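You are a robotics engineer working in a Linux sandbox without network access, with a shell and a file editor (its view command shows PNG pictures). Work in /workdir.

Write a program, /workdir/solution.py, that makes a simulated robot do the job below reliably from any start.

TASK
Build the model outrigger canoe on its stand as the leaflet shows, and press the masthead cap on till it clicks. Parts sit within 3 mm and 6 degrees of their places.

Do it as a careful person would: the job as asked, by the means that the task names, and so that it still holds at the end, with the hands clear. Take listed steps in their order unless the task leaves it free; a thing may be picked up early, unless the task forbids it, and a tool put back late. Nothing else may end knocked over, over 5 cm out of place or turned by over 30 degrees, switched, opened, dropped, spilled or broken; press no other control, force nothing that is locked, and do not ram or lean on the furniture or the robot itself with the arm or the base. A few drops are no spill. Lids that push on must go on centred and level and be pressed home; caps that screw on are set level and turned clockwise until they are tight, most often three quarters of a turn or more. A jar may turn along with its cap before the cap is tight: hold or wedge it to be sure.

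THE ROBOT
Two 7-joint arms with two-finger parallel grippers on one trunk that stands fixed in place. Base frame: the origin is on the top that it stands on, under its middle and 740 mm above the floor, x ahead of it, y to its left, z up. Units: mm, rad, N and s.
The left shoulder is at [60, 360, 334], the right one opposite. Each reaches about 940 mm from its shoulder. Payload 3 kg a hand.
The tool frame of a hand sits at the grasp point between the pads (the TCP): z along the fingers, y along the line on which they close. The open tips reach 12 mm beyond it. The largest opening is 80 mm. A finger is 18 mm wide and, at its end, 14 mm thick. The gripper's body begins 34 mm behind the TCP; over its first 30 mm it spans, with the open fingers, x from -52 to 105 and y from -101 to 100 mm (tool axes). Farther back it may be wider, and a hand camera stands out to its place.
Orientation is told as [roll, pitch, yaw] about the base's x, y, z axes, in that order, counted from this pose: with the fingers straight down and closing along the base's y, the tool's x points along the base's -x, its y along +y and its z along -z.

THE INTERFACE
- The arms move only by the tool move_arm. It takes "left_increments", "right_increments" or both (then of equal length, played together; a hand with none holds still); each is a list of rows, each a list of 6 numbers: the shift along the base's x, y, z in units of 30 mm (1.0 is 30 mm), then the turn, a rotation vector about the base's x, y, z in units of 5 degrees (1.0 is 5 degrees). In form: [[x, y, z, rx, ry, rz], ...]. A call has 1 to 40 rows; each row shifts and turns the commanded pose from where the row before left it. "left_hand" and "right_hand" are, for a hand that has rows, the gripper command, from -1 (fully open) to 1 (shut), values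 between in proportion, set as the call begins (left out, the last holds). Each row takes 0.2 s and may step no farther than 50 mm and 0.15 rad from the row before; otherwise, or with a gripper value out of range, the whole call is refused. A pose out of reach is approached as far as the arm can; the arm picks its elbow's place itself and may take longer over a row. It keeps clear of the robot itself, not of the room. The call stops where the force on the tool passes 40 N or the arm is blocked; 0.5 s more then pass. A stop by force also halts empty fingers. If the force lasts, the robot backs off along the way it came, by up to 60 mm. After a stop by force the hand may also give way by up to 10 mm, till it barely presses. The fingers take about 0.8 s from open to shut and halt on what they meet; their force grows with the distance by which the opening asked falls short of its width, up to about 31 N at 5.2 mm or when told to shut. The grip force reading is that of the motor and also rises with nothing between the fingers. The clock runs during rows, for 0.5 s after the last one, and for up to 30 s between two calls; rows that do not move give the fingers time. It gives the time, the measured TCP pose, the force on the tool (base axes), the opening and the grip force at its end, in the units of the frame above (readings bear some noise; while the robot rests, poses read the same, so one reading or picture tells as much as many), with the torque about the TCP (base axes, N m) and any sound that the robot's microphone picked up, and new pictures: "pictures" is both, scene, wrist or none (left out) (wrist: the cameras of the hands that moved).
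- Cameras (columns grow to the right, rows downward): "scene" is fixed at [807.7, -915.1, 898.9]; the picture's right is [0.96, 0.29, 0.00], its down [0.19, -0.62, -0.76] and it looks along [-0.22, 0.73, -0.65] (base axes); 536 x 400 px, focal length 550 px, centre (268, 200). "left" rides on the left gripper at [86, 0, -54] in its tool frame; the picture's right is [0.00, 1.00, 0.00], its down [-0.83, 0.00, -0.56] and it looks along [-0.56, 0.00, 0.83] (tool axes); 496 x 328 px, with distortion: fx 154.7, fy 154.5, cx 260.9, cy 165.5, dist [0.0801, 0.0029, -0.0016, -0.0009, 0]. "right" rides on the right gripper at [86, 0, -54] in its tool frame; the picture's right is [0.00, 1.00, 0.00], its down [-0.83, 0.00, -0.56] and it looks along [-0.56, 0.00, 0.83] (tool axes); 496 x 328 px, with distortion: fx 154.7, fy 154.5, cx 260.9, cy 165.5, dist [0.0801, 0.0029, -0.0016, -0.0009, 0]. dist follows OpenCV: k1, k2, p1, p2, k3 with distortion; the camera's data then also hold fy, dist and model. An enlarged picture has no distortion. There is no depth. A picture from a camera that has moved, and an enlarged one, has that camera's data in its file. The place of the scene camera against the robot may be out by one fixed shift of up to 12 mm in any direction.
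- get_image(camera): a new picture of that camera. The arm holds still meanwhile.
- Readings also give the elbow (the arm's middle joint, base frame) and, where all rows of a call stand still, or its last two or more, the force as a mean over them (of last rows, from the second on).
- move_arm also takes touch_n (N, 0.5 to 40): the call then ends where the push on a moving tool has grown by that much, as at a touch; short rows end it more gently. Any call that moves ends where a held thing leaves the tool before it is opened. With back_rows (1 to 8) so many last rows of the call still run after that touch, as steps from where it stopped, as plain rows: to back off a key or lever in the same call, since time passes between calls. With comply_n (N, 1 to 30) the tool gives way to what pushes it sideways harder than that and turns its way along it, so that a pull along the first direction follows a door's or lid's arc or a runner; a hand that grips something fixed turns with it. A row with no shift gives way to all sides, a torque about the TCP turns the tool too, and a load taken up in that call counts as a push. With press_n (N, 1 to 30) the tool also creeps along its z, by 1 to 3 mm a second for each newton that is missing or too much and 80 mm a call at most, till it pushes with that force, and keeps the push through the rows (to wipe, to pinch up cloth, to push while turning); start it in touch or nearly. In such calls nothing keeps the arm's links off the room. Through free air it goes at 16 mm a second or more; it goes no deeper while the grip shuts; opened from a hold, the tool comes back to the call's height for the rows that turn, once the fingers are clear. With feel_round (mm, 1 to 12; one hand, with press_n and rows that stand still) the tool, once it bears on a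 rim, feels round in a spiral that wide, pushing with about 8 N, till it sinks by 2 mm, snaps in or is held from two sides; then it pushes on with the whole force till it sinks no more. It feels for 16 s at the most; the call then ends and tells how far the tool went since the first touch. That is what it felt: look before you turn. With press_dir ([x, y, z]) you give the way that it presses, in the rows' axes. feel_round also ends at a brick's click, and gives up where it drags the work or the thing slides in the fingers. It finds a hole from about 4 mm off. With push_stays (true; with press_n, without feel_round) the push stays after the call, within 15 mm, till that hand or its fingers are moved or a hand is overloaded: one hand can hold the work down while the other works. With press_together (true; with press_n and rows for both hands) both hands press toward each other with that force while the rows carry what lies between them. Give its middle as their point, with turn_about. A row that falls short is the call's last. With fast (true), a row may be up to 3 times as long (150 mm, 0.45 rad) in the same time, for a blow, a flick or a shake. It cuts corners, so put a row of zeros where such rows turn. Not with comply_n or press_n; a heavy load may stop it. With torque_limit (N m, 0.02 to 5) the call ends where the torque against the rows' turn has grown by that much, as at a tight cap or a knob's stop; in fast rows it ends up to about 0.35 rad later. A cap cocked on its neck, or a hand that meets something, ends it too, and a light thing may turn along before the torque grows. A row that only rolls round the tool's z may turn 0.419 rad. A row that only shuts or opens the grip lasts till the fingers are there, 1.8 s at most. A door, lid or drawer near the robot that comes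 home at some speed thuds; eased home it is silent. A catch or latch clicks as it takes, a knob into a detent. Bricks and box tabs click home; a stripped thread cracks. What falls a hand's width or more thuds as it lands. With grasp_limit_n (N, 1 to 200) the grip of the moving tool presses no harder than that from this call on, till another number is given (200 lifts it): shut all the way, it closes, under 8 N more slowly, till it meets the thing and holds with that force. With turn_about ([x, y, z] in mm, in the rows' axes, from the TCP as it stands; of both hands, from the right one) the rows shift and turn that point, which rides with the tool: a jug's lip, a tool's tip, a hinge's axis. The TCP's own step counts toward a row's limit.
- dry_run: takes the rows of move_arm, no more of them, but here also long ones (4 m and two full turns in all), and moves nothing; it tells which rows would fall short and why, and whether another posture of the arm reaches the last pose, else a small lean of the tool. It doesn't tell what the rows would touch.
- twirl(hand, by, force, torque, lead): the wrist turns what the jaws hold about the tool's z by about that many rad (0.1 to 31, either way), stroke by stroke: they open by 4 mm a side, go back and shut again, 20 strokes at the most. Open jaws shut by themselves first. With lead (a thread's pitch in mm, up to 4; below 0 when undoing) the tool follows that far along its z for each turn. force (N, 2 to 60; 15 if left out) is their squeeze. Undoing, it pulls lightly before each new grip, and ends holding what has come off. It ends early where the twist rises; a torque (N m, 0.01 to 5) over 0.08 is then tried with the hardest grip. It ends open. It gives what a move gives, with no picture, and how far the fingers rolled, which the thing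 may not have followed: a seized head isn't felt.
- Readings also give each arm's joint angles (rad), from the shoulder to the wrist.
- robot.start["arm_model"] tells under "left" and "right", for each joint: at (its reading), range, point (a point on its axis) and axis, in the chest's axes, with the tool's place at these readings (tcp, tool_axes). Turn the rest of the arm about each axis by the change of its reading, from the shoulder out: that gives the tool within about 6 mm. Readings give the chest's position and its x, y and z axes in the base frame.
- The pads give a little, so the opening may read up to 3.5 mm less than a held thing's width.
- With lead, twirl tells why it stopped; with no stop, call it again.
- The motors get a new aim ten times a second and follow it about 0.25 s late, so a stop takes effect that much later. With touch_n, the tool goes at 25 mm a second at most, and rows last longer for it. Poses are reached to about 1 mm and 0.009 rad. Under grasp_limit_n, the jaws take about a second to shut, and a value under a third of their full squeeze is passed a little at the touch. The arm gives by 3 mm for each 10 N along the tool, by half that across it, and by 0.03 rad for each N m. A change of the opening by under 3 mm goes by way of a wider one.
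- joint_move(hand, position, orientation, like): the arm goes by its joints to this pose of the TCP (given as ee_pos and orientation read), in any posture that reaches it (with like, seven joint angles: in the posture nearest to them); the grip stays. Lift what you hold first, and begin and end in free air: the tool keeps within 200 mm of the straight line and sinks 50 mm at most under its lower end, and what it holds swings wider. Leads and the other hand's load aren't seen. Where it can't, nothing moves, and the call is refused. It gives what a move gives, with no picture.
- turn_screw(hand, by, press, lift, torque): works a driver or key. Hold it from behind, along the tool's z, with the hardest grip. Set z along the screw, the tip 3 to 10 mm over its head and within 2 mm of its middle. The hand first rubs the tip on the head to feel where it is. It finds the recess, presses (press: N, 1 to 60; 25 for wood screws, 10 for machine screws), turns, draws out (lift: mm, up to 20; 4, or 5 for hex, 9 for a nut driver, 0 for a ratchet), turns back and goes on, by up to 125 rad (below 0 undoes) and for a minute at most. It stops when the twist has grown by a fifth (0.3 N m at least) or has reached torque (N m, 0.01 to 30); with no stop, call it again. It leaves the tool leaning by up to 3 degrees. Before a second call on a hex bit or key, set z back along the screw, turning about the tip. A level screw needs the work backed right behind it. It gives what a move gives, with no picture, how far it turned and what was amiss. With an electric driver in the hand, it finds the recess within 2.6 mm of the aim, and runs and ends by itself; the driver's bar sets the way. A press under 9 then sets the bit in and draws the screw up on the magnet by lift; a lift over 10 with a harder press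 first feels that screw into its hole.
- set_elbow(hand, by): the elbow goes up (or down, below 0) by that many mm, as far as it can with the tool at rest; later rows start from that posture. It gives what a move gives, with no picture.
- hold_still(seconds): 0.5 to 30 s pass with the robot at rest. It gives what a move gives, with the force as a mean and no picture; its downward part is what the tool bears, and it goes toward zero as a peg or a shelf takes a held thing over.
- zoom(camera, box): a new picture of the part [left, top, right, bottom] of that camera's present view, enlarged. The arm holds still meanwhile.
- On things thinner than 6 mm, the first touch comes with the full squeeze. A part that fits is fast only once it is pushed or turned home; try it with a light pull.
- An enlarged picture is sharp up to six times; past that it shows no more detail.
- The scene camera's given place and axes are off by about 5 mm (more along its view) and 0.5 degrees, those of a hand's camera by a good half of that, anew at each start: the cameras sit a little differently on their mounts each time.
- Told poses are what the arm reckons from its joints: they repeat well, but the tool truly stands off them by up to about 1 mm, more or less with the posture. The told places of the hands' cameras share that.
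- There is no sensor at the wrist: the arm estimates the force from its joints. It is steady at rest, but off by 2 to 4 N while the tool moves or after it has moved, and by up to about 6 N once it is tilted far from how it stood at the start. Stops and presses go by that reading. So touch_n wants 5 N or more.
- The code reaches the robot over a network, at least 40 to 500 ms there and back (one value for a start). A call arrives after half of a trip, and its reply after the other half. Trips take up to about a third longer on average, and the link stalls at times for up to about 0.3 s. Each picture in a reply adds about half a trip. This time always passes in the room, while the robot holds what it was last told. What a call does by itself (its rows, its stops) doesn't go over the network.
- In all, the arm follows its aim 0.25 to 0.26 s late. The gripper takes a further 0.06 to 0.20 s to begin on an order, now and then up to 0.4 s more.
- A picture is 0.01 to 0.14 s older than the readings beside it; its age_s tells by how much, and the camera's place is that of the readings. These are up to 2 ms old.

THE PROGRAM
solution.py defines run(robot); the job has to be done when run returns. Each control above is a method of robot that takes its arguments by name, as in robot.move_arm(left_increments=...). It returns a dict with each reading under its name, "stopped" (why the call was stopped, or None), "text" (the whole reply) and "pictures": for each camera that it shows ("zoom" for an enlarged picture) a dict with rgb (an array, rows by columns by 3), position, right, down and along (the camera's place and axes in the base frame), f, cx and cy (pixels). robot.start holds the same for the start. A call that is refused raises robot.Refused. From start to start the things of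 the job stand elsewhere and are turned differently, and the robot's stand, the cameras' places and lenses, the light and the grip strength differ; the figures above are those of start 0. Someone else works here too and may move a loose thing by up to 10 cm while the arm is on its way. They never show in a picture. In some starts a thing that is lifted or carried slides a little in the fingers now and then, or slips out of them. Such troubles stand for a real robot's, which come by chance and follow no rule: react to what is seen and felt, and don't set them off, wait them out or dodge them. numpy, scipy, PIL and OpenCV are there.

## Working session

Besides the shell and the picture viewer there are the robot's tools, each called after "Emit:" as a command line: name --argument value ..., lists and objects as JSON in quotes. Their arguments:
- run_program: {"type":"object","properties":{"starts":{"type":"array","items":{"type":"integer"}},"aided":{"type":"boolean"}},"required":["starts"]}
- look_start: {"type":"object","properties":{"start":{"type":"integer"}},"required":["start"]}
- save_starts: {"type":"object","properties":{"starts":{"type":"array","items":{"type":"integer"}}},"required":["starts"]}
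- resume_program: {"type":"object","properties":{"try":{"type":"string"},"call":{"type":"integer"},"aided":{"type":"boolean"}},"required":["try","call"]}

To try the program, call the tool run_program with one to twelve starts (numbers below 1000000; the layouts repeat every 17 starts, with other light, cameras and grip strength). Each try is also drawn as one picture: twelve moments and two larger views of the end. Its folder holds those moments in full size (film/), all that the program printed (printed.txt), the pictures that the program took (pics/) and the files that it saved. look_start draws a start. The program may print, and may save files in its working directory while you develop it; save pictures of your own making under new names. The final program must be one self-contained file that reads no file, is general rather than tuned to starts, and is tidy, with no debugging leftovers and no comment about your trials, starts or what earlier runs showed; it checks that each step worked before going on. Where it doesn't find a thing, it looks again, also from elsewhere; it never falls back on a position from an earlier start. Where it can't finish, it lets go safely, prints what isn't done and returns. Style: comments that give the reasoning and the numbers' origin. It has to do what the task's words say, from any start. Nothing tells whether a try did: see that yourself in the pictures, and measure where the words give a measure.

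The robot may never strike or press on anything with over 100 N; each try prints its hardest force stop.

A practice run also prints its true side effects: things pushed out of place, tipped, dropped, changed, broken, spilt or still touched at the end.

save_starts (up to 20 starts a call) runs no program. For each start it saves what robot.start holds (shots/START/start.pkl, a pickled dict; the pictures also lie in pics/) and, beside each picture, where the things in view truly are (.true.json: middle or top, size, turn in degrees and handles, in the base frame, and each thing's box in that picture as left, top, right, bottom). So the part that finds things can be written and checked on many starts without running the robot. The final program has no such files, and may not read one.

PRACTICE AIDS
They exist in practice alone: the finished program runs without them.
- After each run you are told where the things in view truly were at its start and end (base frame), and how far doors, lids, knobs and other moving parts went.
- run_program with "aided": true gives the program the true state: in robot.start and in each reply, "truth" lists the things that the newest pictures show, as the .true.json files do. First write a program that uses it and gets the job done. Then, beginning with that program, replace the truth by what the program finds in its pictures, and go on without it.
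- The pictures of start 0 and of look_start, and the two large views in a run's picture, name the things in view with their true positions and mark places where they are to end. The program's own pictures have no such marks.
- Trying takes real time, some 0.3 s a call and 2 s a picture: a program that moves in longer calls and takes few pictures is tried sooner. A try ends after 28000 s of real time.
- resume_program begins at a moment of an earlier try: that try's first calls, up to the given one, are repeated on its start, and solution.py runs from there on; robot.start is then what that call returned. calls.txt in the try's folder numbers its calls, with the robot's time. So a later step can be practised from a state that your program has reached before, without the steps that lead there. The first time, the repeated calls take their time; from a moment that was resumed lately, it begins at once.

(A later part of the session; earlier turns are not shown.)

View /workdir/runs/003_start6/film.png

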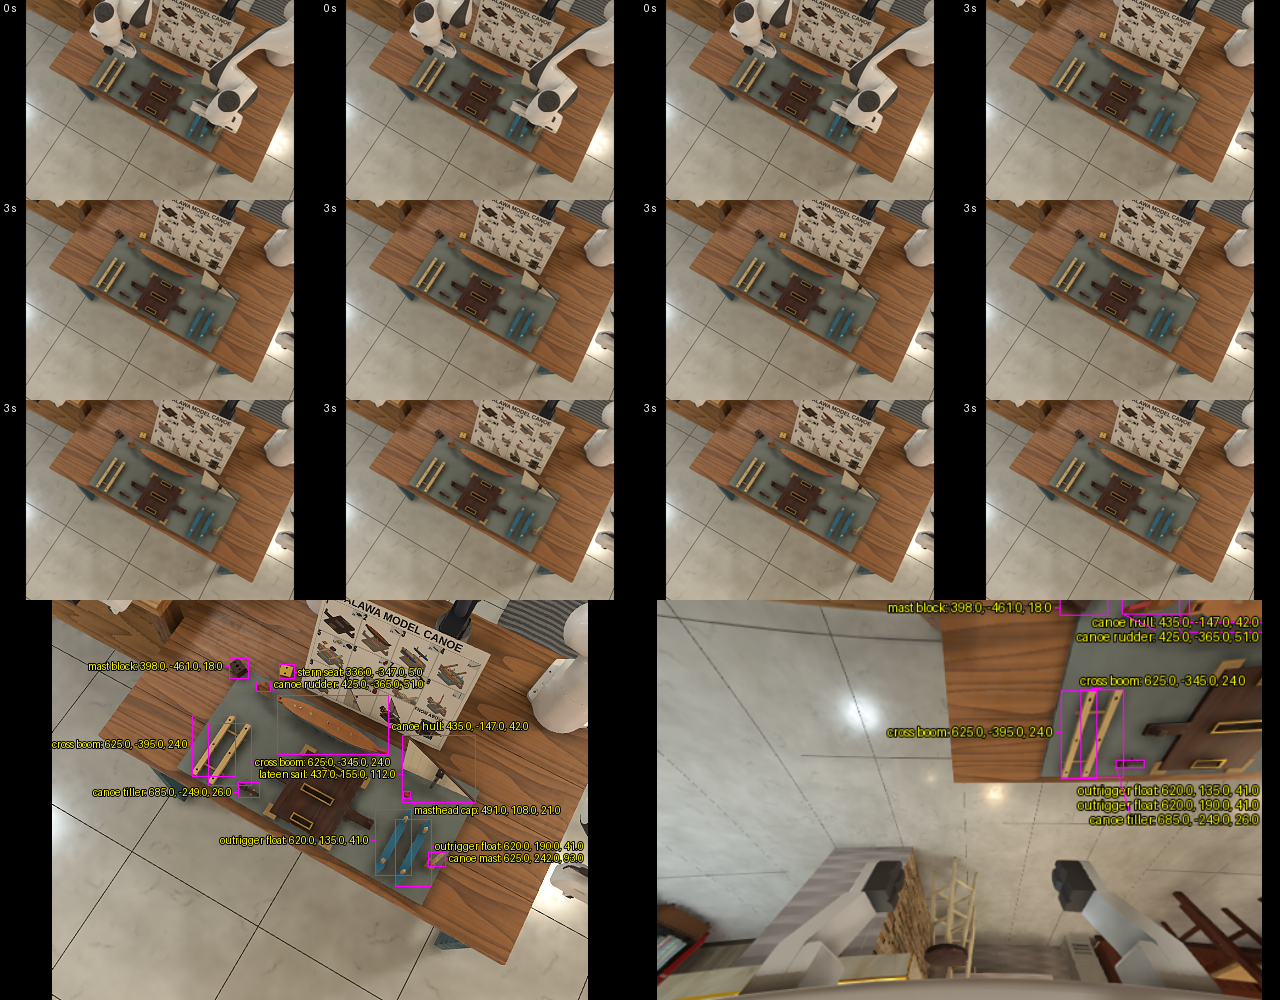

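View /workdir/pics/all1.png

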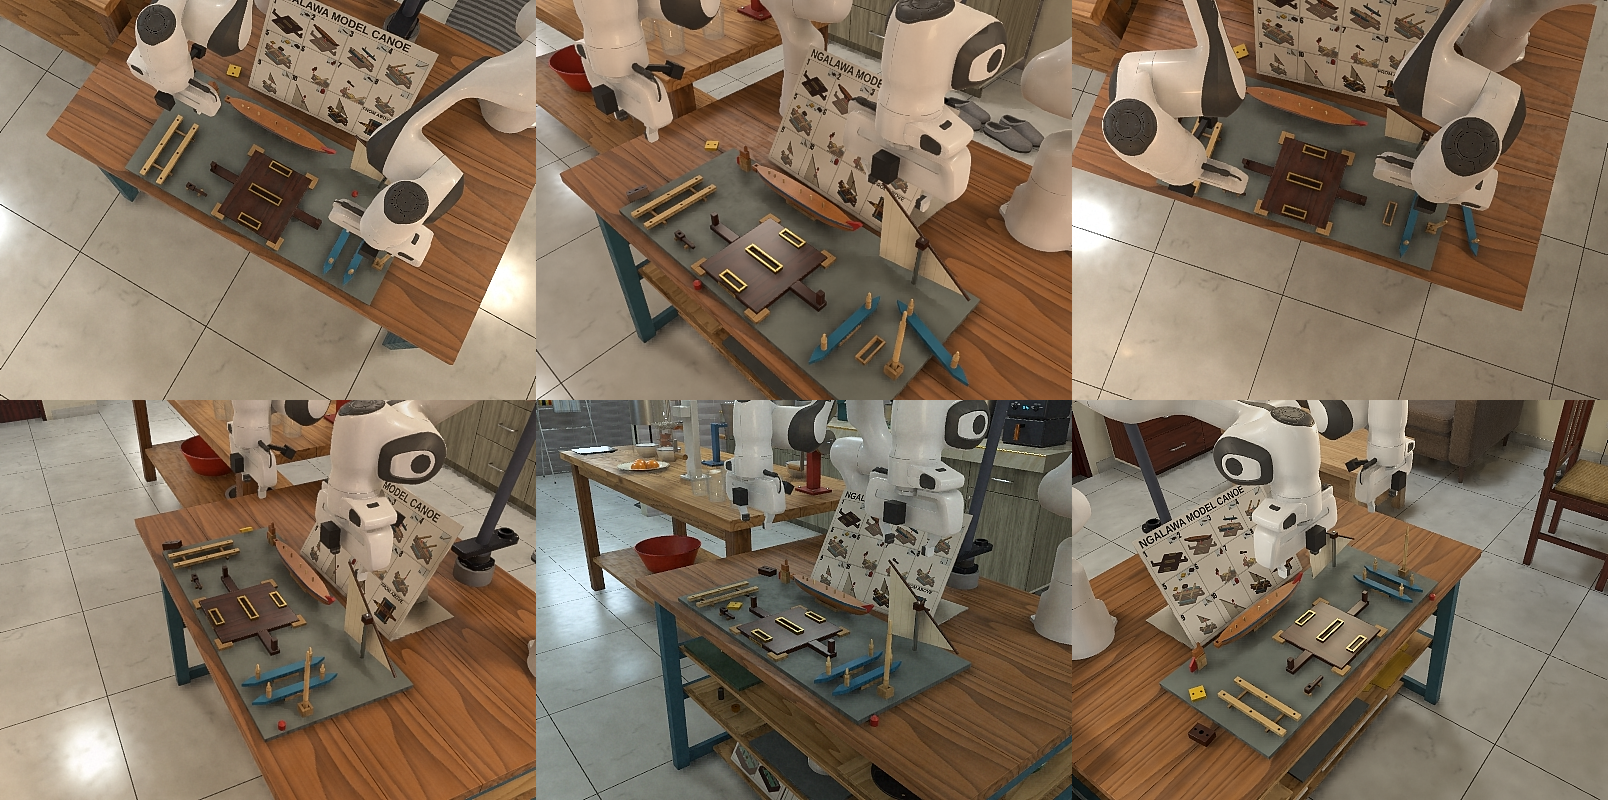

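```bash
cd /workdir; python3 -c "
import json
for s in (7,15,16,13):
  print(s,[t.get('box') for t in json.load(open(f'shots/{s}/pics/000_scene.true.json'))['things'] if 'leaflet' in t['name']])"
cat > solution.py <<'E'
import numpy as np
from PIL import Image
def run(robot):
    r=robot.move_arm(left_increments=[[-0.4,1.3,0.5,0,0,0]]*14,right_increments=[[0,-1,0.5,0,0,0]]*14,pictures="scene")
    W=Image.new('RGB',(536*6,400*6))
    for i in range(6):
        for j in range(6):
            b=[j*88,i*66,(j+1)*88,(i+1)*66]
            z=robot.zoom(camera='scene',box=b)
            p=z['pictures']['zoom']
            if i+j==0 or i+j==10: print({k:(v if k!='rgb' else v.shape) for k,v in p.items()}, z['text'][-200:],z.keys())
            W.paste(Image.fromarray(p['rgb']).resize((88*6,66*6)),(b[0]*6,b[1]*6))
    W.save('stitch.png')
E
```

```text
7 [[232, 45, 425, 233]]
15 [[285, 55, 455, 231]]
16 [[303, 34, 522, 263]]
13 []
```

Emit:
run_program --starts '[7]'

```text
start 7: the program ran to its end; ended at 13 s after 37 calls; force stops 0; side effects: none; picture: runs/004_start7/film.png
truly, at the start (base frame, mm): canoe hull middle [385.0, -47.0, 42.0], turned 90.0 degrees; outrigger float middle [570.0, 235.0, 41.0], turned 180.0 degrees; cross boom middle [575.0, -245.0, 24.0], turned 180.0 degrees; outrigger float middle [488.0, 355.0, 41.0], turned -108.0 degrees; cross boom middle [575.0, -295.0, 24.0], turned 180.0 degrees; mast block middle [615.0, -362.0, 17.0], turned -19.0 degrees; stern seat middle [364.0, -405.0, 5.0], turned 130.0 degrees; canoe rudder middle [375.0, -265.0, 51.0], turned 90.0 degrees; canoe tiller middle [635.0, -150.0, 26.0], turned 90.0 degrees; canoe mast middle [575.0, 342.0, 93.0], turned 90.0 degrees; lateen sail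 middle [387.0, 255.0, 112.0], turned 90.0 degrees; masthead cap middle [684.0, -48.0, 9.0], turned -129.0 degrees; model stand middle [560.0, 10.0, 33.0], turned 90.0 degrees; canoe work board middle [505.0, 10.0, 66.0], turned 90.0 degrees; canoe leaflet middle [212.0, -45.0, 133.0], turned 87.0 degrees
truly, at the end (base frame, mm): canoe hull middle [385.0, -47.0, 42.0], turned 90.0 degrees; outrigger float middle [570.0, 235.0, 41.0], turned 180.0 degrees; cross boom middle [575.0, -245.0, 24.0], turned 180.0 degrees; outrigger float middle [488.0, 355.0, 41.0], turned -108.0 degrees; cross boom middle [575.0, -295.0, 24.0], turned 180.0 degrees; mast block middle [615.0, -362.0, 17.0], turned -19.0 degrees; stern seat middle [364.0, -405.0, 5.0], turned 130.0 degrees; canoe rudder middle [375.0, -265.0, 51.0], turned 90.0 degrees; canoe tiller middle [635.0, -150.0, 26.0], turned 90.0 degrees; canoe mast middle [575.0, 342.0, 93.0], turned 90.0 degrees; lateen sail middle [387.0, 255.0, 112.0], turned 90.0 degrees; masthead cap middle [684.0, -48.0, 9.0], turned -129.0 degrees
{'position': array([1017.5,  564.9,  799.9]), 'right': array([-0.6907,  0.7231,  0.    ]), 'down': array([ 0.4726,  0.4514, -0.7569]), 'along': array([-0.5474, -0.5228, -0.6535]), 'f': 3176.1, 'cx': 1624.2, 'cy': 1212.1, 'age_s': 0.099, 'rgb': (400, 536, 3)} 6.06 times; it has an f, cx and cy of its own dict_keys(['stopped', 'text', '6.06 times; it has an f, cx and cy of its own', 'pictures'])
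{'position': array([1017.5,  564.9,  799.9]), 'right': array([-0.6907,  0.7231,  0.    ]), 'down': array([ 0.4726,  0.4514, -0.7569]), 'along': array([-0.5474, -0.5228, -0.6535]), 'f': 3176.1, 'cx': -1041.1, 'cy': -787.9, 'age_s': 0.07, 'rgb': (400, 536, 3)} 6.06 times; it has an f, cx and cy of its own dict_keys(['stopped', 'text', '6.06 times; it has an f, cx and cy of its own', 'pictures'])
```

```bash
cd /workdir; python3 -c "
from PIL import Image
W=Image.open('runs/004_start7/stitch.png')
W.crop((1380,250,2600,1450)).save('pics/a.png')"
```

```text
(no output)
```

View /workdir/pics/a.png

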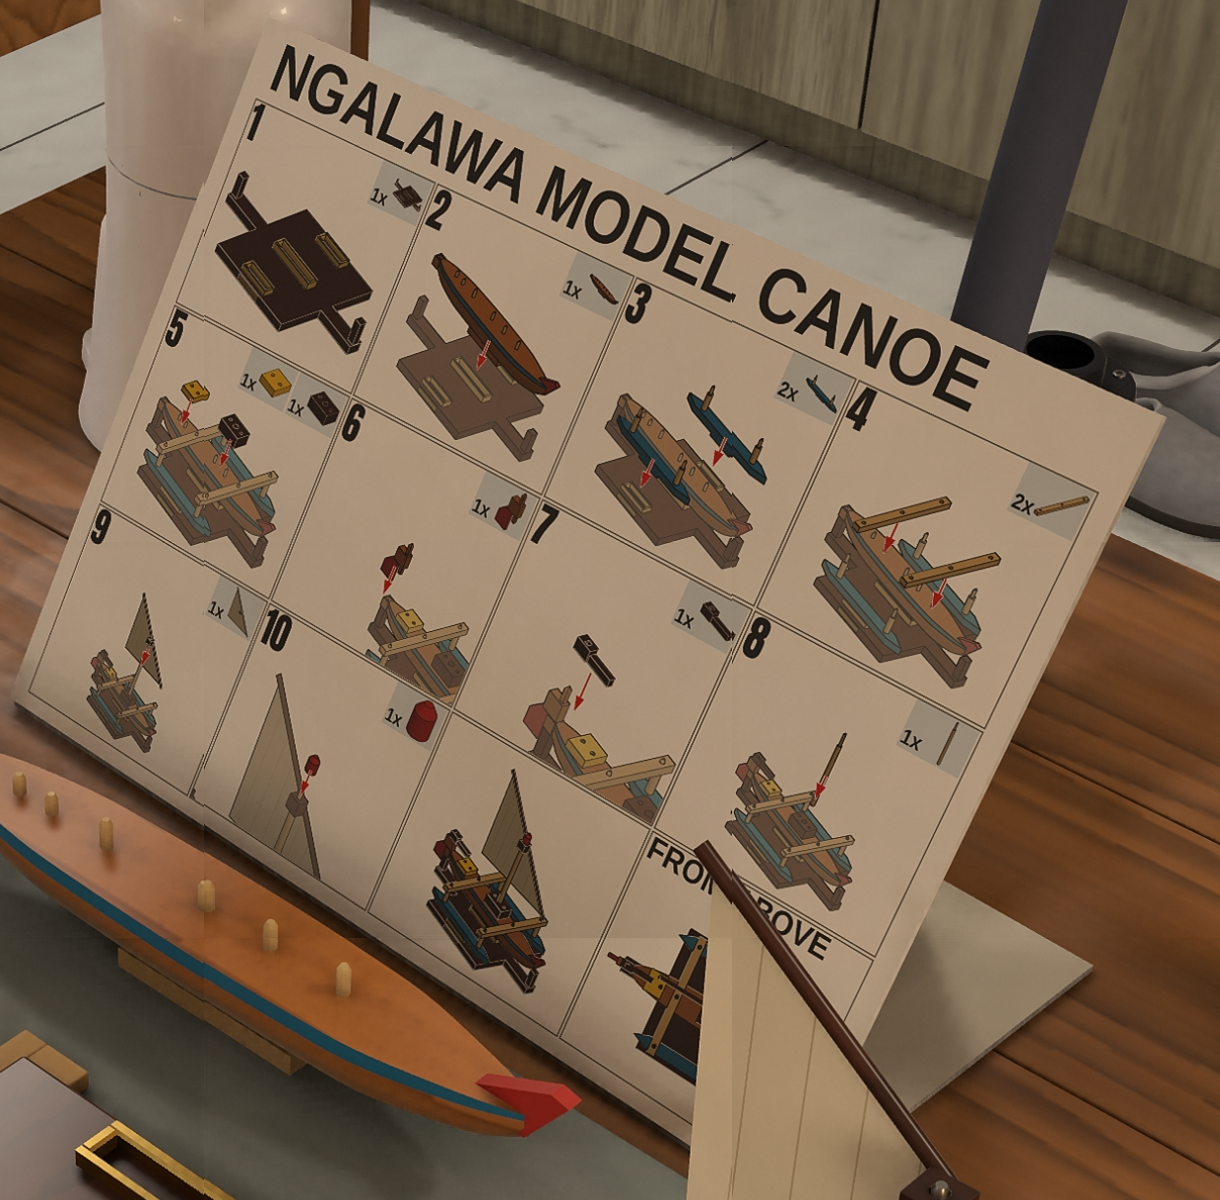

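```bash
cd /workdir; python3 -c "
from PIL import Image
W=Image.open('runs/004_start7/stitch.png')
W.crop((480,780,2000,1980)).save('pics/a.png')
W.crop((1550,1050,2750,2376)).save('pics/b.png')"
```

```text
(no output)
```

View /workdir/pics/a.png

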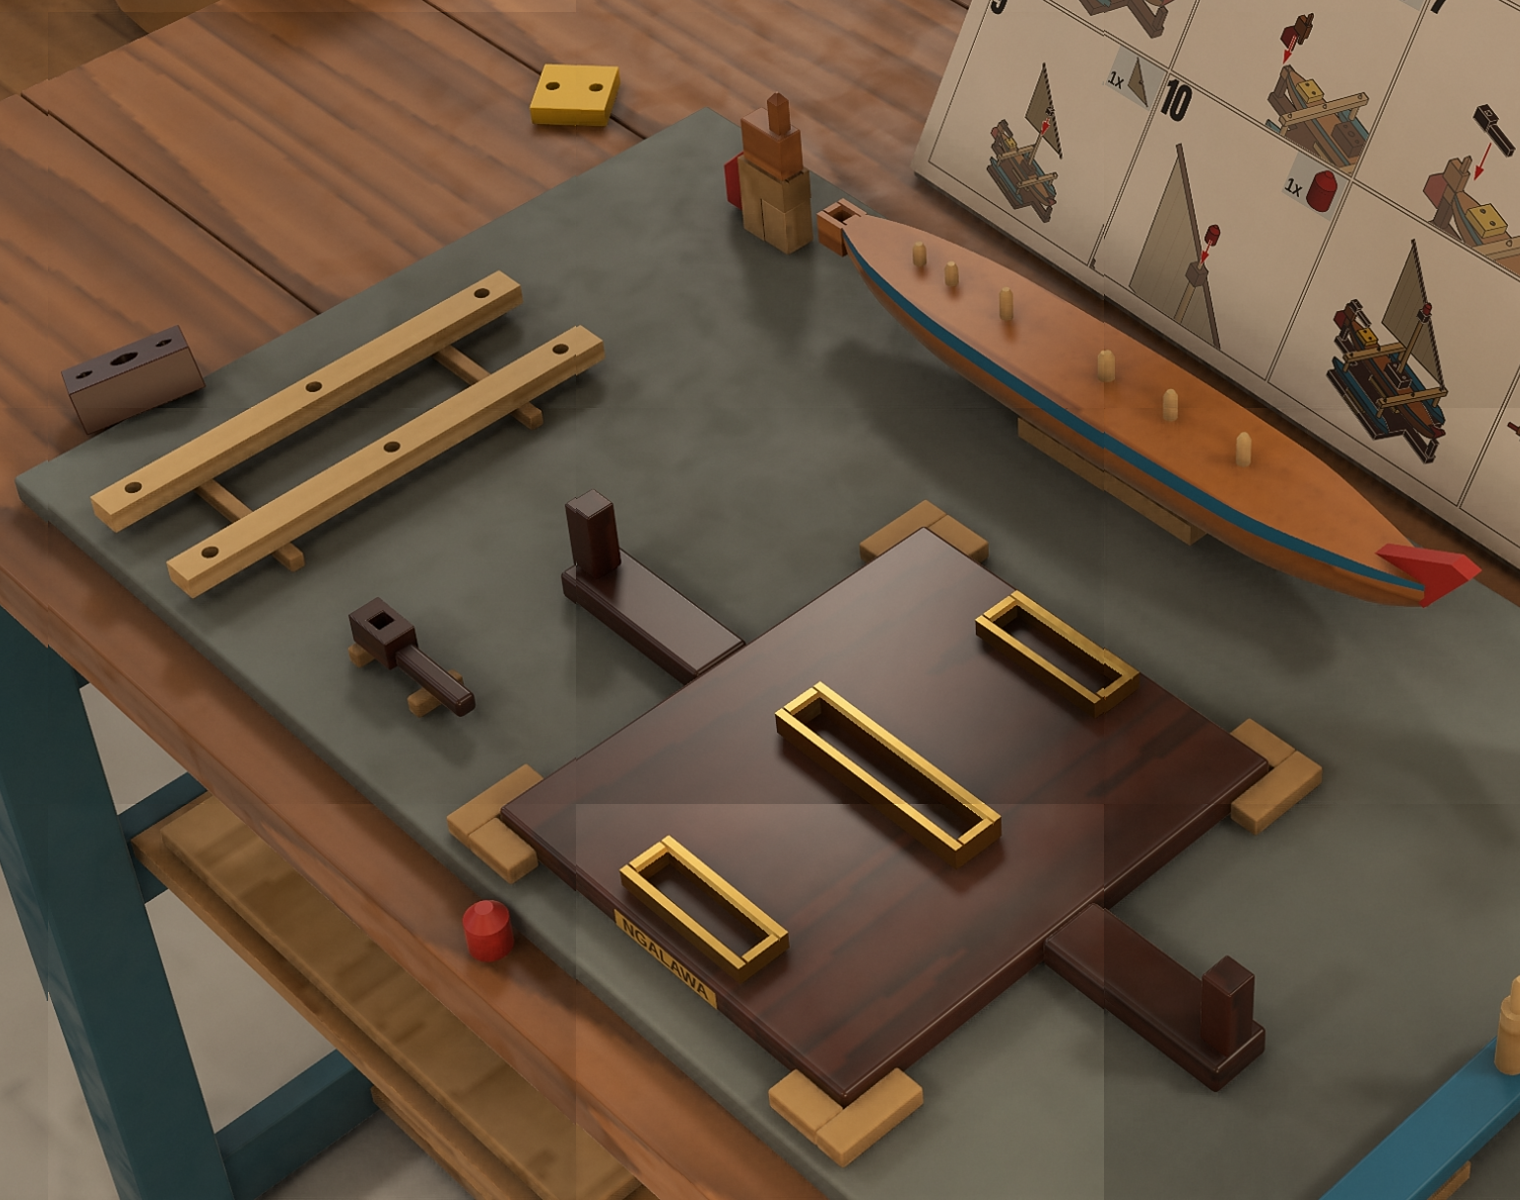

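View /workdir/pics/b.png

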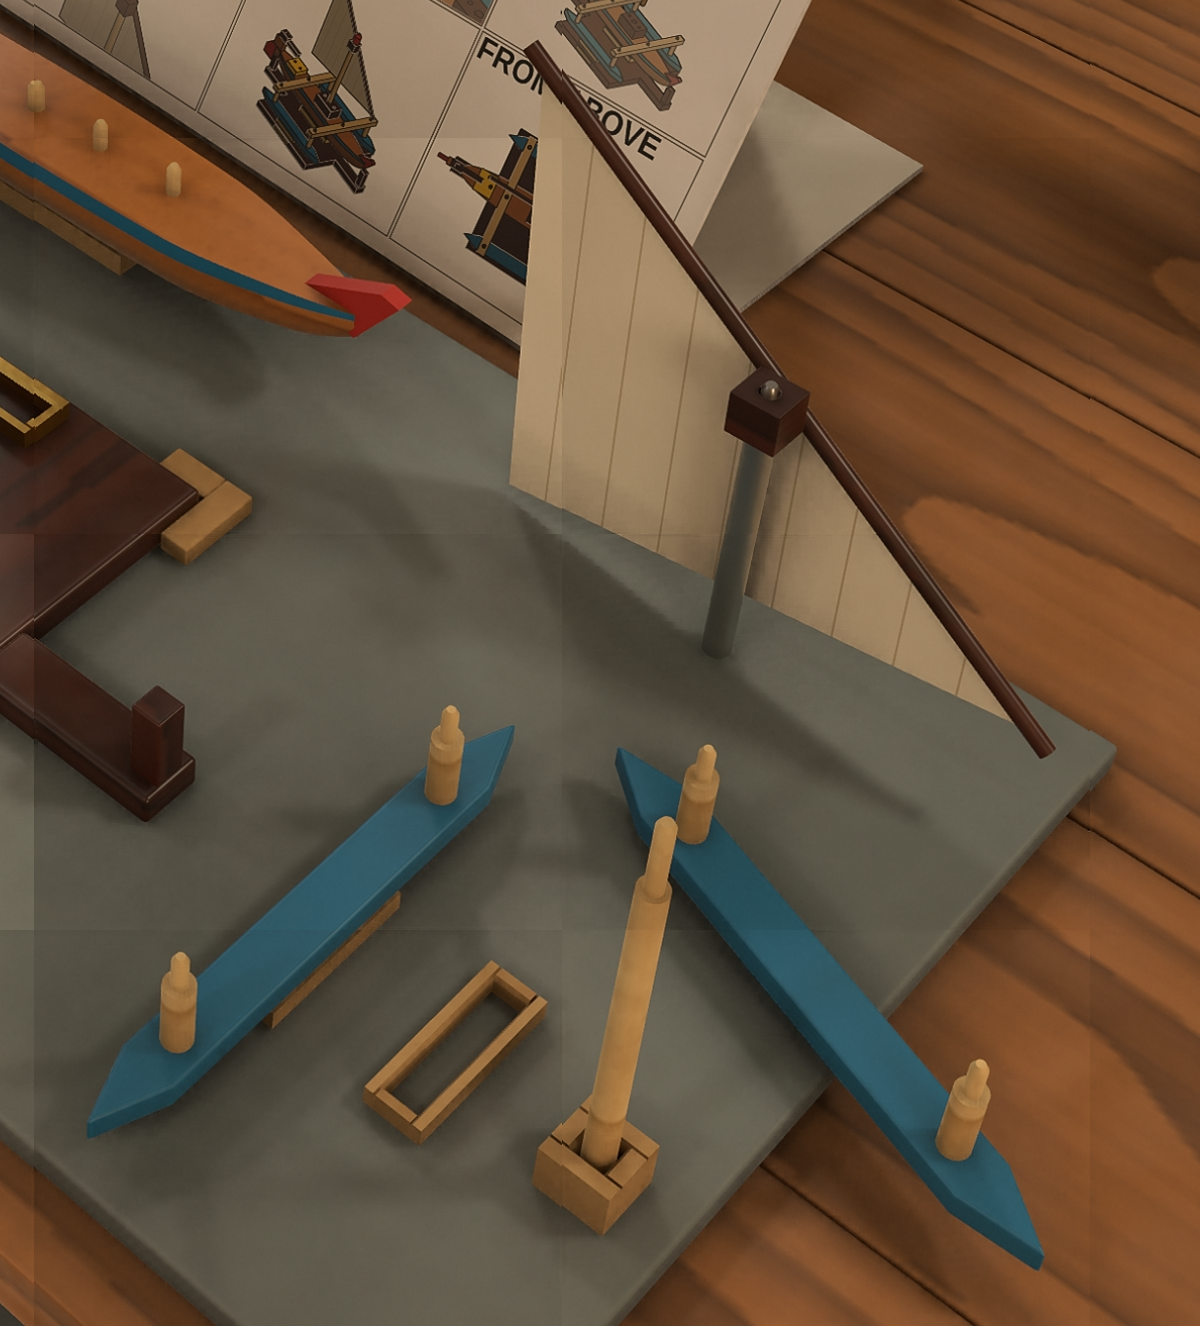

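```bash
mkdir -p /workdir/dev; cd /workdir; cat > dev/basic.py <<'E'
import numpy as np, pickle, time, cv2
from scipy.spatial.transform import Rotation as Rot
R0=np.diag([-1.,1,-1])
def rv(v): return Rot.from_rotvec(v).as_matrix()
def Rz(d): return rv([0,0,np.radians(d)])
def Ry(d): return rv([0,np.radians(d),0])
def Rx(d): return rv([np.radians(d),0,0])
class Bot:
    def __init__(s,robot): s.r=robot; s.last=robot.start; s.shots=[]
    def pose(s,h): return np.array(s.last[h+'_ee_pos']), Rot.from_euler('xyz',s.last[h+'_orientation']).as_matrix()@R0
    def rows(s,h,p,R,step=40,turn=.13):
        p0,Rc=s.pose(h)
        if R is None: R=Rc
        d=np.array(p)-p0; w=Rot.from_matrix(R@Rc.T).as_rotvec()
        n=int(max(1,np.ceil(np.linalg.norm(d)/step),np.ceil(np.linalg.norm(w)/turn)))
        n=min(n,40)
        return [list(np.r_[d/n/30,np.degrees(w)/n/5])]*n
    def go(s,h,p,R=None,step=40,grip=None,**k):
        if grip is not None: k[h+'_hand']=grip
        s.last=s.r.move_arm(**{h+'_increments':s.rows(h,p,R,step)},**k)
        q,Rq=s.pose(h)
        if s.last['stopped'] or np.linalg.norm(q-p)>3: print('!!',h,p,q,s.last['stopped'])
        return s.last
    def snap(s,cam,tag,box=None,at=None,zoom=3):
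        if at is not None:
            c=s.r.start['pictures'][cam]
            if cam=='scene': C=c['position']; M=np.array([c['right'],c['down'],c['along']])
            else:
                p,R=s.pose(cam); C=p+R@[86,0,-54]; M=np.array([[0,1,0],[-.827,0,-.562],[-.562,0,.827]])@R.T
            q=M@(np.array(at)-C); u=q[:2]/q[2]
            if 'dist' in c: r2=u@u; u=u*(1+c['dist'][0]*r2+c['dist'][1]*r2*r2)
            u=u*c['f']+[c['cx'],c['cy']]; H,W=c['rgb'].shape[:2]
            w,hh=W/zoom,H/zoom
            l=np.clip(u[0]-w/2,0,W-w); t=np.clip(u[1]-hh/2,0,H-hh)
            box=[int(l),int(t),int(l+w),int(t+hh)]
        pic=s.r.zoom(camera=cam,box=box)['pictures']['zoom'] if box else s.r.get_image(camera=cam)['pictures'][cam]
        pic=dict(pic); pic.update(tag=tag,cam=cam,box=box,left=s.pose('left'),right_pose=s.pose('right'),gaps=(s.last['left_finger_gap'],s.last['right_finger_gap']))
        s.shots.append(pic); return pic
    def save(s): pickle.dump(s.shots,open('shots.pkl','wb'))
E
cat > solution.py <<'E'
import sys; sys.path.insert(0,'/workdir/dev')
from basic import *
def run(robot):
    b=Bot(robot); t0=time.time()
    C=robot.start['pictures']['scene']['position']
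    p=np.array([600,200,425.])
    az=np.degrees(np.arctan2(*(C-p)[1::-1]))
    for tag,yaw,grip in (('mx',az,-1),('y',az-90,-1),('px',az-180,0.5)):
        r=b.go('left',p,Rz(yaw)@R0,grip=grip); print(tag,r['clock'],time.time()-t0,r["left joints allow a turn about the tool's z of"])
        for z,zo in ((50,2.6),(5,6),(200,1.6)):
            b.snap('scene',f'{tag}{z}',at=p+[0,0,z],zoom=zo)
        print(time.time()-t0)
    b.go('left',p,Rz(az-90)@R0,grip=-1)
    b.go('left',p,Rz(az)@R0,grip=-1)
    b.go('left',p,Rz(az)@Ry(-90)@R0)
    b.snap('scene','z',at=p,zoom=2.4)
    b.go('left',p,R0)
    b.go('left',[600,100,250],R0)
    print('small moves')
    for d in ([0,0,0],[0,0,0],[.3,0,0],[.3,0,0],[.3,0,0],[-.3,0,0],[-.3,0,0],[0,.3,0],[0,.3,0],[0,-1,0],[0,0,1],[0,0,-1],[0,0,-10],[0,0,0],[0,0,-10],[0,0,20]):
        r=robot.move_arm(left_increments=[list(np.array(d)/30)+[0,0,0]]); b.last=r
        print(d,r['clock'],r['left_ee_pos'],r['left_orientation'],r['left_force'])
    print(time.time()-t0)
    for box in ([0,0,496,328],[0,0,100,100],[200,100,300,300],[400,250,496,328],[230.5,150.5,250.5,170]):
        try:
            q=b.snap('left','t',box=box); print(box,{k:(v if k!='rgb' else v.shape) for k,v in q.items() if k in('position','along','f','cx','cy','rgb','fy')})
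        except Exception as e: print(box,e)
    b.save()
E
```

```text
(no output)
```

Emit:
run_program --starts '[5]'

```text
start 5: the program ran to its end; ended at 58 s after 39 calls; force stops 0; side effects: none; picture: runs/005_start5/film.png
truly, at the start (base frame, mm): canoe hull middle [435.0, -197.0, 42.0], turned 90.0 degrees; outrigger float middle [392.0, 143.0, 41.0], turned -88.0 degrees; cross boom middle [625.0, -395.0, 24.0], turned 180.0 degrees; outrigger float middle [705.0, 170.0, 41.0], turned 101.0 degrees; cross boom middle [625.0, -445.0, 24.0], turned 180.0 degrees; mast block middle [431.0, -507.0, 19.0], turned 100.0 degrees; stern seat middle [502.0, -333.0, 17.0], turned -111.0 degrees; canoe rudder middle [425.0, -415.0, 51.0], turned 90.0 degrees; canoe tiller middle [685.0, -299.0, 26.0], turned 90.0 degrees; canoe mast middle [625.0, 192.0, 93.0], turned 90.0 degrees; lateen sail middle [437.0, 105.0, 112.0], turned 90.0 degrees; masthead cap middle [488.0, -137.0, 21.0], turned -19.0 degrees; model stand middle [610.0, -140.0, 33.0], turned 90.0 degrees; canoe work board middle [555.0, -140.0, 66.0], turned 90.0 degrees; canoe leaflet middle [250.0, -118.0, 133.0], turned 85.0 degrees
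truly, at the end (base frame, mm): canoe hull middle [435.0, -197.0, 42.0], turned 90.0 degrees; outrigger float middle [392.0, 143.0, 41.0], turned -88.0 degrees; cross boom middle [625.0, -395.0, 24.0], turned 180.0 degrees; outrigger float middle [705.0, 170.0, 41.0], turned 101.0 degrees; cross boom middle [625.0, -445.0, 24.0], turned 180.0 degrees; mast block middle [431.0, -507.0, 19.0], turned 100.0 degrees; stern seat middle [502.0, -333.0, 17.0], turned -111.0 degrees; canoe rudder middle [425.0, -415.0, 51.0], turned 90.0 degrees; canoe tiller middle [685.0, -299.0, 26.0], turned 90.0 degrees; canoe mast middle [625.0, 192.0, 93.0], turned 90.0 degrees; lateen sail middle [437.0, 105.0, 112.0], turned 90.0 degrees; masthead cap middle [488.0, -137.0, 21.0], turned -19.0 degrees; model stand middle [610.0, -140.0, 33.0], turned 90.0 degrees; canoe work board middle [555.0, -140.0, 66.0], turned 90.0 degrees; canoe leaflet middle [250.0, -118.0, 133.0], turned 85.0 degrees
mx 1.8 1.103208303451538 [4.538, -1.047]
5.193262577056885
y 7.8 7.361887454986572 [2.967, -2.618]
10.871632099151611
px 13.8 12.851800441741943 [1.396, -4.189]
17.075278282165527
small moves
[0, 0, 0] 35.9 [600.1, 100.6, 249.7] [0.0, 0.005, 0.005] [-0.7, -0.5, 1.4]
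[0, 0, 0] 37.2 [600.1, 100.6, 249.7] [0.0, 0.005, 0.005] [-0.6, -0.5, 1.4]
[0.3, 0, 0] 38.4 [600.1, 100.6, 249.7] [0.0, 0.005, 0.005] [-0.6, -0.4, 1.3]
[0.3, 0, 0] 39.6 [600.1, 100.6, 249.7] [0.0, 0.005, 0.005] [-0.8, -0.3, 1.2]
[0.3, 0, 0] 40.9 [601.0, 100.4, 249.7] [0.0, 0.005, 0.005] [-1.2, -0.2, 1.2]
[-0.3, 0, 0] 42.1 [601.0, 100.5, 249.8] [0.0, 0.005, 0.005] [-0.8, -0.5, 1.0]
[-0.3, 0, 0] 43.3 [601.0, 100.5, 249.7] [0.0, 0.005, 0.005] [-0.7, -0.5, 1.1]
[0, 0.3, 0] 44.6 [600.1, 101.2, 249.7] [0.0, 0.005, 0.005] [-0.9, -1.0, 1.5]
[0, 0.3, 0] 45.9 [600.2, 101.1, 249.8] [0.0, 0.005, 0.005] [-1.1, -0.6, 1.4]
[0, -1, 0] 47.1 [600.3, 100.0, 249.9] [0.002, 0.005, 0.005] [-1.0, -0.9, 1.2]
[0, 0, 1] 48.3 [600.4, 100.6, 250.8] [0.0, 0.005, 0.005] [-1.8, 0.0, 0.8]
[0, 0, -1] 49.6 [600.4, 100.3, 249.8] [0.0, 0.005, 0.005] [-1.6, -0.1, 1.0]
[0, 0, -10] 50.8 [600.5, 100.3, 239.4] [0.0, 0.007, 0.005] [-1.7, 0.1, 1.4]
[0, 0, 0] 52.0 [600.6, 100.3, 239.7] [0.0, 0.005, 0.005] [-2.1, -0.2, 1.3]
[0, 0, -10] 53.2 [600.8, 100.3, 229.6] [0.0, 0.005, 0.005] [-2.0, -0.9, -0.8]
[0, 0, 20] 54.4 [600.2, 100.3, 249.2] [0.0, 0.005, 0.005] [-0.9, -1.1, -0.4]
43.40441656112671
[0, 0, 496, 328] {'position': array([514.2, 100. , 302.7]), 'along': array([ 0.5571,  0.0039, -0.8304]), 'f': 165.2, 'cx': 256.5, 'cy': 162.8, 'rgb': (324, 496, 3)}
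[0, 0, 100, 100] {'position': array([514.2, 100. , 302.6]), 'along': array([ 0.5571,  0.0039, -0.8304]), 'f': 562.3, 'cx': 900.7, 'cy': 523.2, 'rgb': (324, 496, 3)}
[200, 100, 300, 300] {'position': array([514.2, 100. , 302.6]), 'along': array([ 0.5571,  0.0039, -0.8304]), 'f': 260.8, 'cx': 265.6, 'cy': 108.6, 'rgb': (324, 496, 3)}
[400, 250, 496, 328] {'position': array([514.2, 100. , 302.6]), 'along': array([ 0.5571,  0.0039, -0.8304]), 'f': 698.5, 'cx': -488.7, 'cy': -330.6, 'rgb': (324, 496, 3)}
[230.5, 150.5, 250.5, 170] {'position': array([514.2, 100. , 302.6]), 'along': array([ 0.5571,  0.0039, -0.8304]), 'f': 2306.4, 'cx': 551.2, 'cy': 240.3, 'rgb': (324, 496, 3)}
```

Emit:
save_starts --starts '[17,19,34,36,1000,56789]'

```text
shots/17: start.pkl, pics/000_scene.true.json, pics/000_right.true.json, pics/000_left.true.json
shots/19: start.pkl, pics/000_scene.true.json, pics/000_right.true.json, pics/000_left.true.json
shots/34: start.pkl, pics/000_scene.true.json, pics/000_right.true.json, pics/000_left.true.json
shots/36: start.pkl, pics/000_scene.true.json, pics/000_right.true.json, pics/000_left.true.json
shots/1000: start.pkl, pics/000_scene.true.json, pics/000_right.true.json, pics/000_left.true.json
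shots/56789: start.pkl, pics/000_scene.true.json, pics/000_right.true.json, pics/000_left.true.json
```

```bash
cd /workdir; python3 -c "
import json,pickle
for s in (0,17,34,2,19,36,14,1000,9,56789):
  T=json.load(open(f'shots/{s}/pics/000_scene.true.json'))['things']
  st=pickle.load(open(f'shots/{s}/start.pkl','rb'))
  print(s,[(t['name'][-4:],[int(x) for x in t['centre']],t['yaw'],t['tilt']) for t in T if t['name'] in('masthead cap','mast block')],st['pictures']['scene']['position'],st['left_ee_pos'],st['pictures']['left']['f'])"
cat > dev/grid.py <<'E'
import pickle,numpy as np,cv2
S=pickle.load(open('runs/005_start5/shots.pkl','rb'))
def proj(s,P):
    q=(P-s['position'])@np.array([s['right'],s['down'],s['along']]).T
    return q[:,:2]/q[:,2:]*s['f']+[s['cx'],s['cy']]
def ov(s,ax,bx,step,rng):
    im=cv2.resize(s['rgb'],None,fx=1.5,fy=1.5,interpolation=cv2.INTER_CUBIC); p,R=s['left']
    for a in range(-rng,rng+1,step):
        for b in range(-rng*2,rng+1,step):
            v=np.zeros(3);v[ax]=a;v[bx]=b
            u=proj(s,(p+R@v)[None])[0]*1.5
            cv2.circle(im,tuple(int(x) for x in u),2 if a*b else 3,(255,0,0) if a*b else (0,255,0),-1)
    print(s['tag'],np.round(R.T@(s['position']-p)))
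    return im
T={s['tag']:s for s in S}
a=np.vstack([np.hstack([ov(T['mx50'],1,2,20,120),ov(T['y50'],0,2,20,120)]),np.hstack([ov(T['px5'],1,2,10,120),ov(T['y5'],0,2,10,120)])])
cv2.imwrite('pics/a.png',a[...,::-1])
a=np.hstack([ov(T['y200'],0,2,40,200),ov(T['z'],1,0,20,120)])
cv2.imwrite('pics/b.png',a[...,::-1])
E
python3 dev/grid.py
```

```text
0 [('lock', [387, -318, 21], 15.0, 0), (' cap', [403, 417, 8], -8.0, 132)] [ 807.7 -915.1  898.9] [494.6, 261.5, 253.1] 154.7
17 [('lock', [387, -318, 21], 15.0, 0), (' cap', [403, 417, 8], -8.0, 132)] [1014.8 -754.1 1524.2] [508.7, 328.3, 359.2] 154.7
34 [('lock', [387, -318, 21], 15.0, 0), (' cap', [403, 417, 8], -8.0, 132)] [ 969.2 -808.8  950.7] [567.3, 292.2, 316.3] 154.7
2 [('lock', [533, -525, 9], -4.0, 0), (' cap', [542, 216, 21], 34.0, 0)] [1238.8 -815.9 1055.1] [605.7, 148.6, 323.2] 154.7
19 [('lock', [533, -525, 9], -4.0, 0), (' cap', [542, 216, 21], 34.0, 0)] [ 848.5  185.3 1074.1] [658.3, 212.8, 343.9] 154.7
36 [('lock', [533, -525, 9], -4.0, 0), (' cap', [542, 216, 21], 34.0, 0)] [ 1016.9 -1062.2   933.1] [653.4, 209.8, 351.8] 154.7
14 [('lock', [600, -531, 9], -157.0, 0), (' cap', [485, 9, 21], -71.0, 0)] [1094.5 -581.9  855.6] [663.8, 202.8, 253.2] 154.7
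1000 [('lock', [600, -531, 9], -157.0, 0), (' cap', [485, 9, 21], -71.0, 0)] [1307.8 -766.8 1068.3] [635.6, 172.6, 280.9] 154.7
9 [('lock', [690, -462, 18], -33.0, 20), (' cap', [684, 259, 21], 89.0, 0)] [981.9 877.7 859.3] [507.2, 162.6, 292.3] 154.7
56789 [('lock', [690, -462, 18], -33.0, 20), (' cap', [684, 259, 21], 89.0, 0)] [ 840.5 -788.2  737.1] [632.1, 226.3, 252.2] 154.7
mx50 [-670.    1.    2.]
y50 [  3. 670.  -2.]
px5 [670.   4.   2.]
y5 [  3. 670.  -2.]
y200 [  3. 670.  -2.]
z [  3.  -1. 670.]
```

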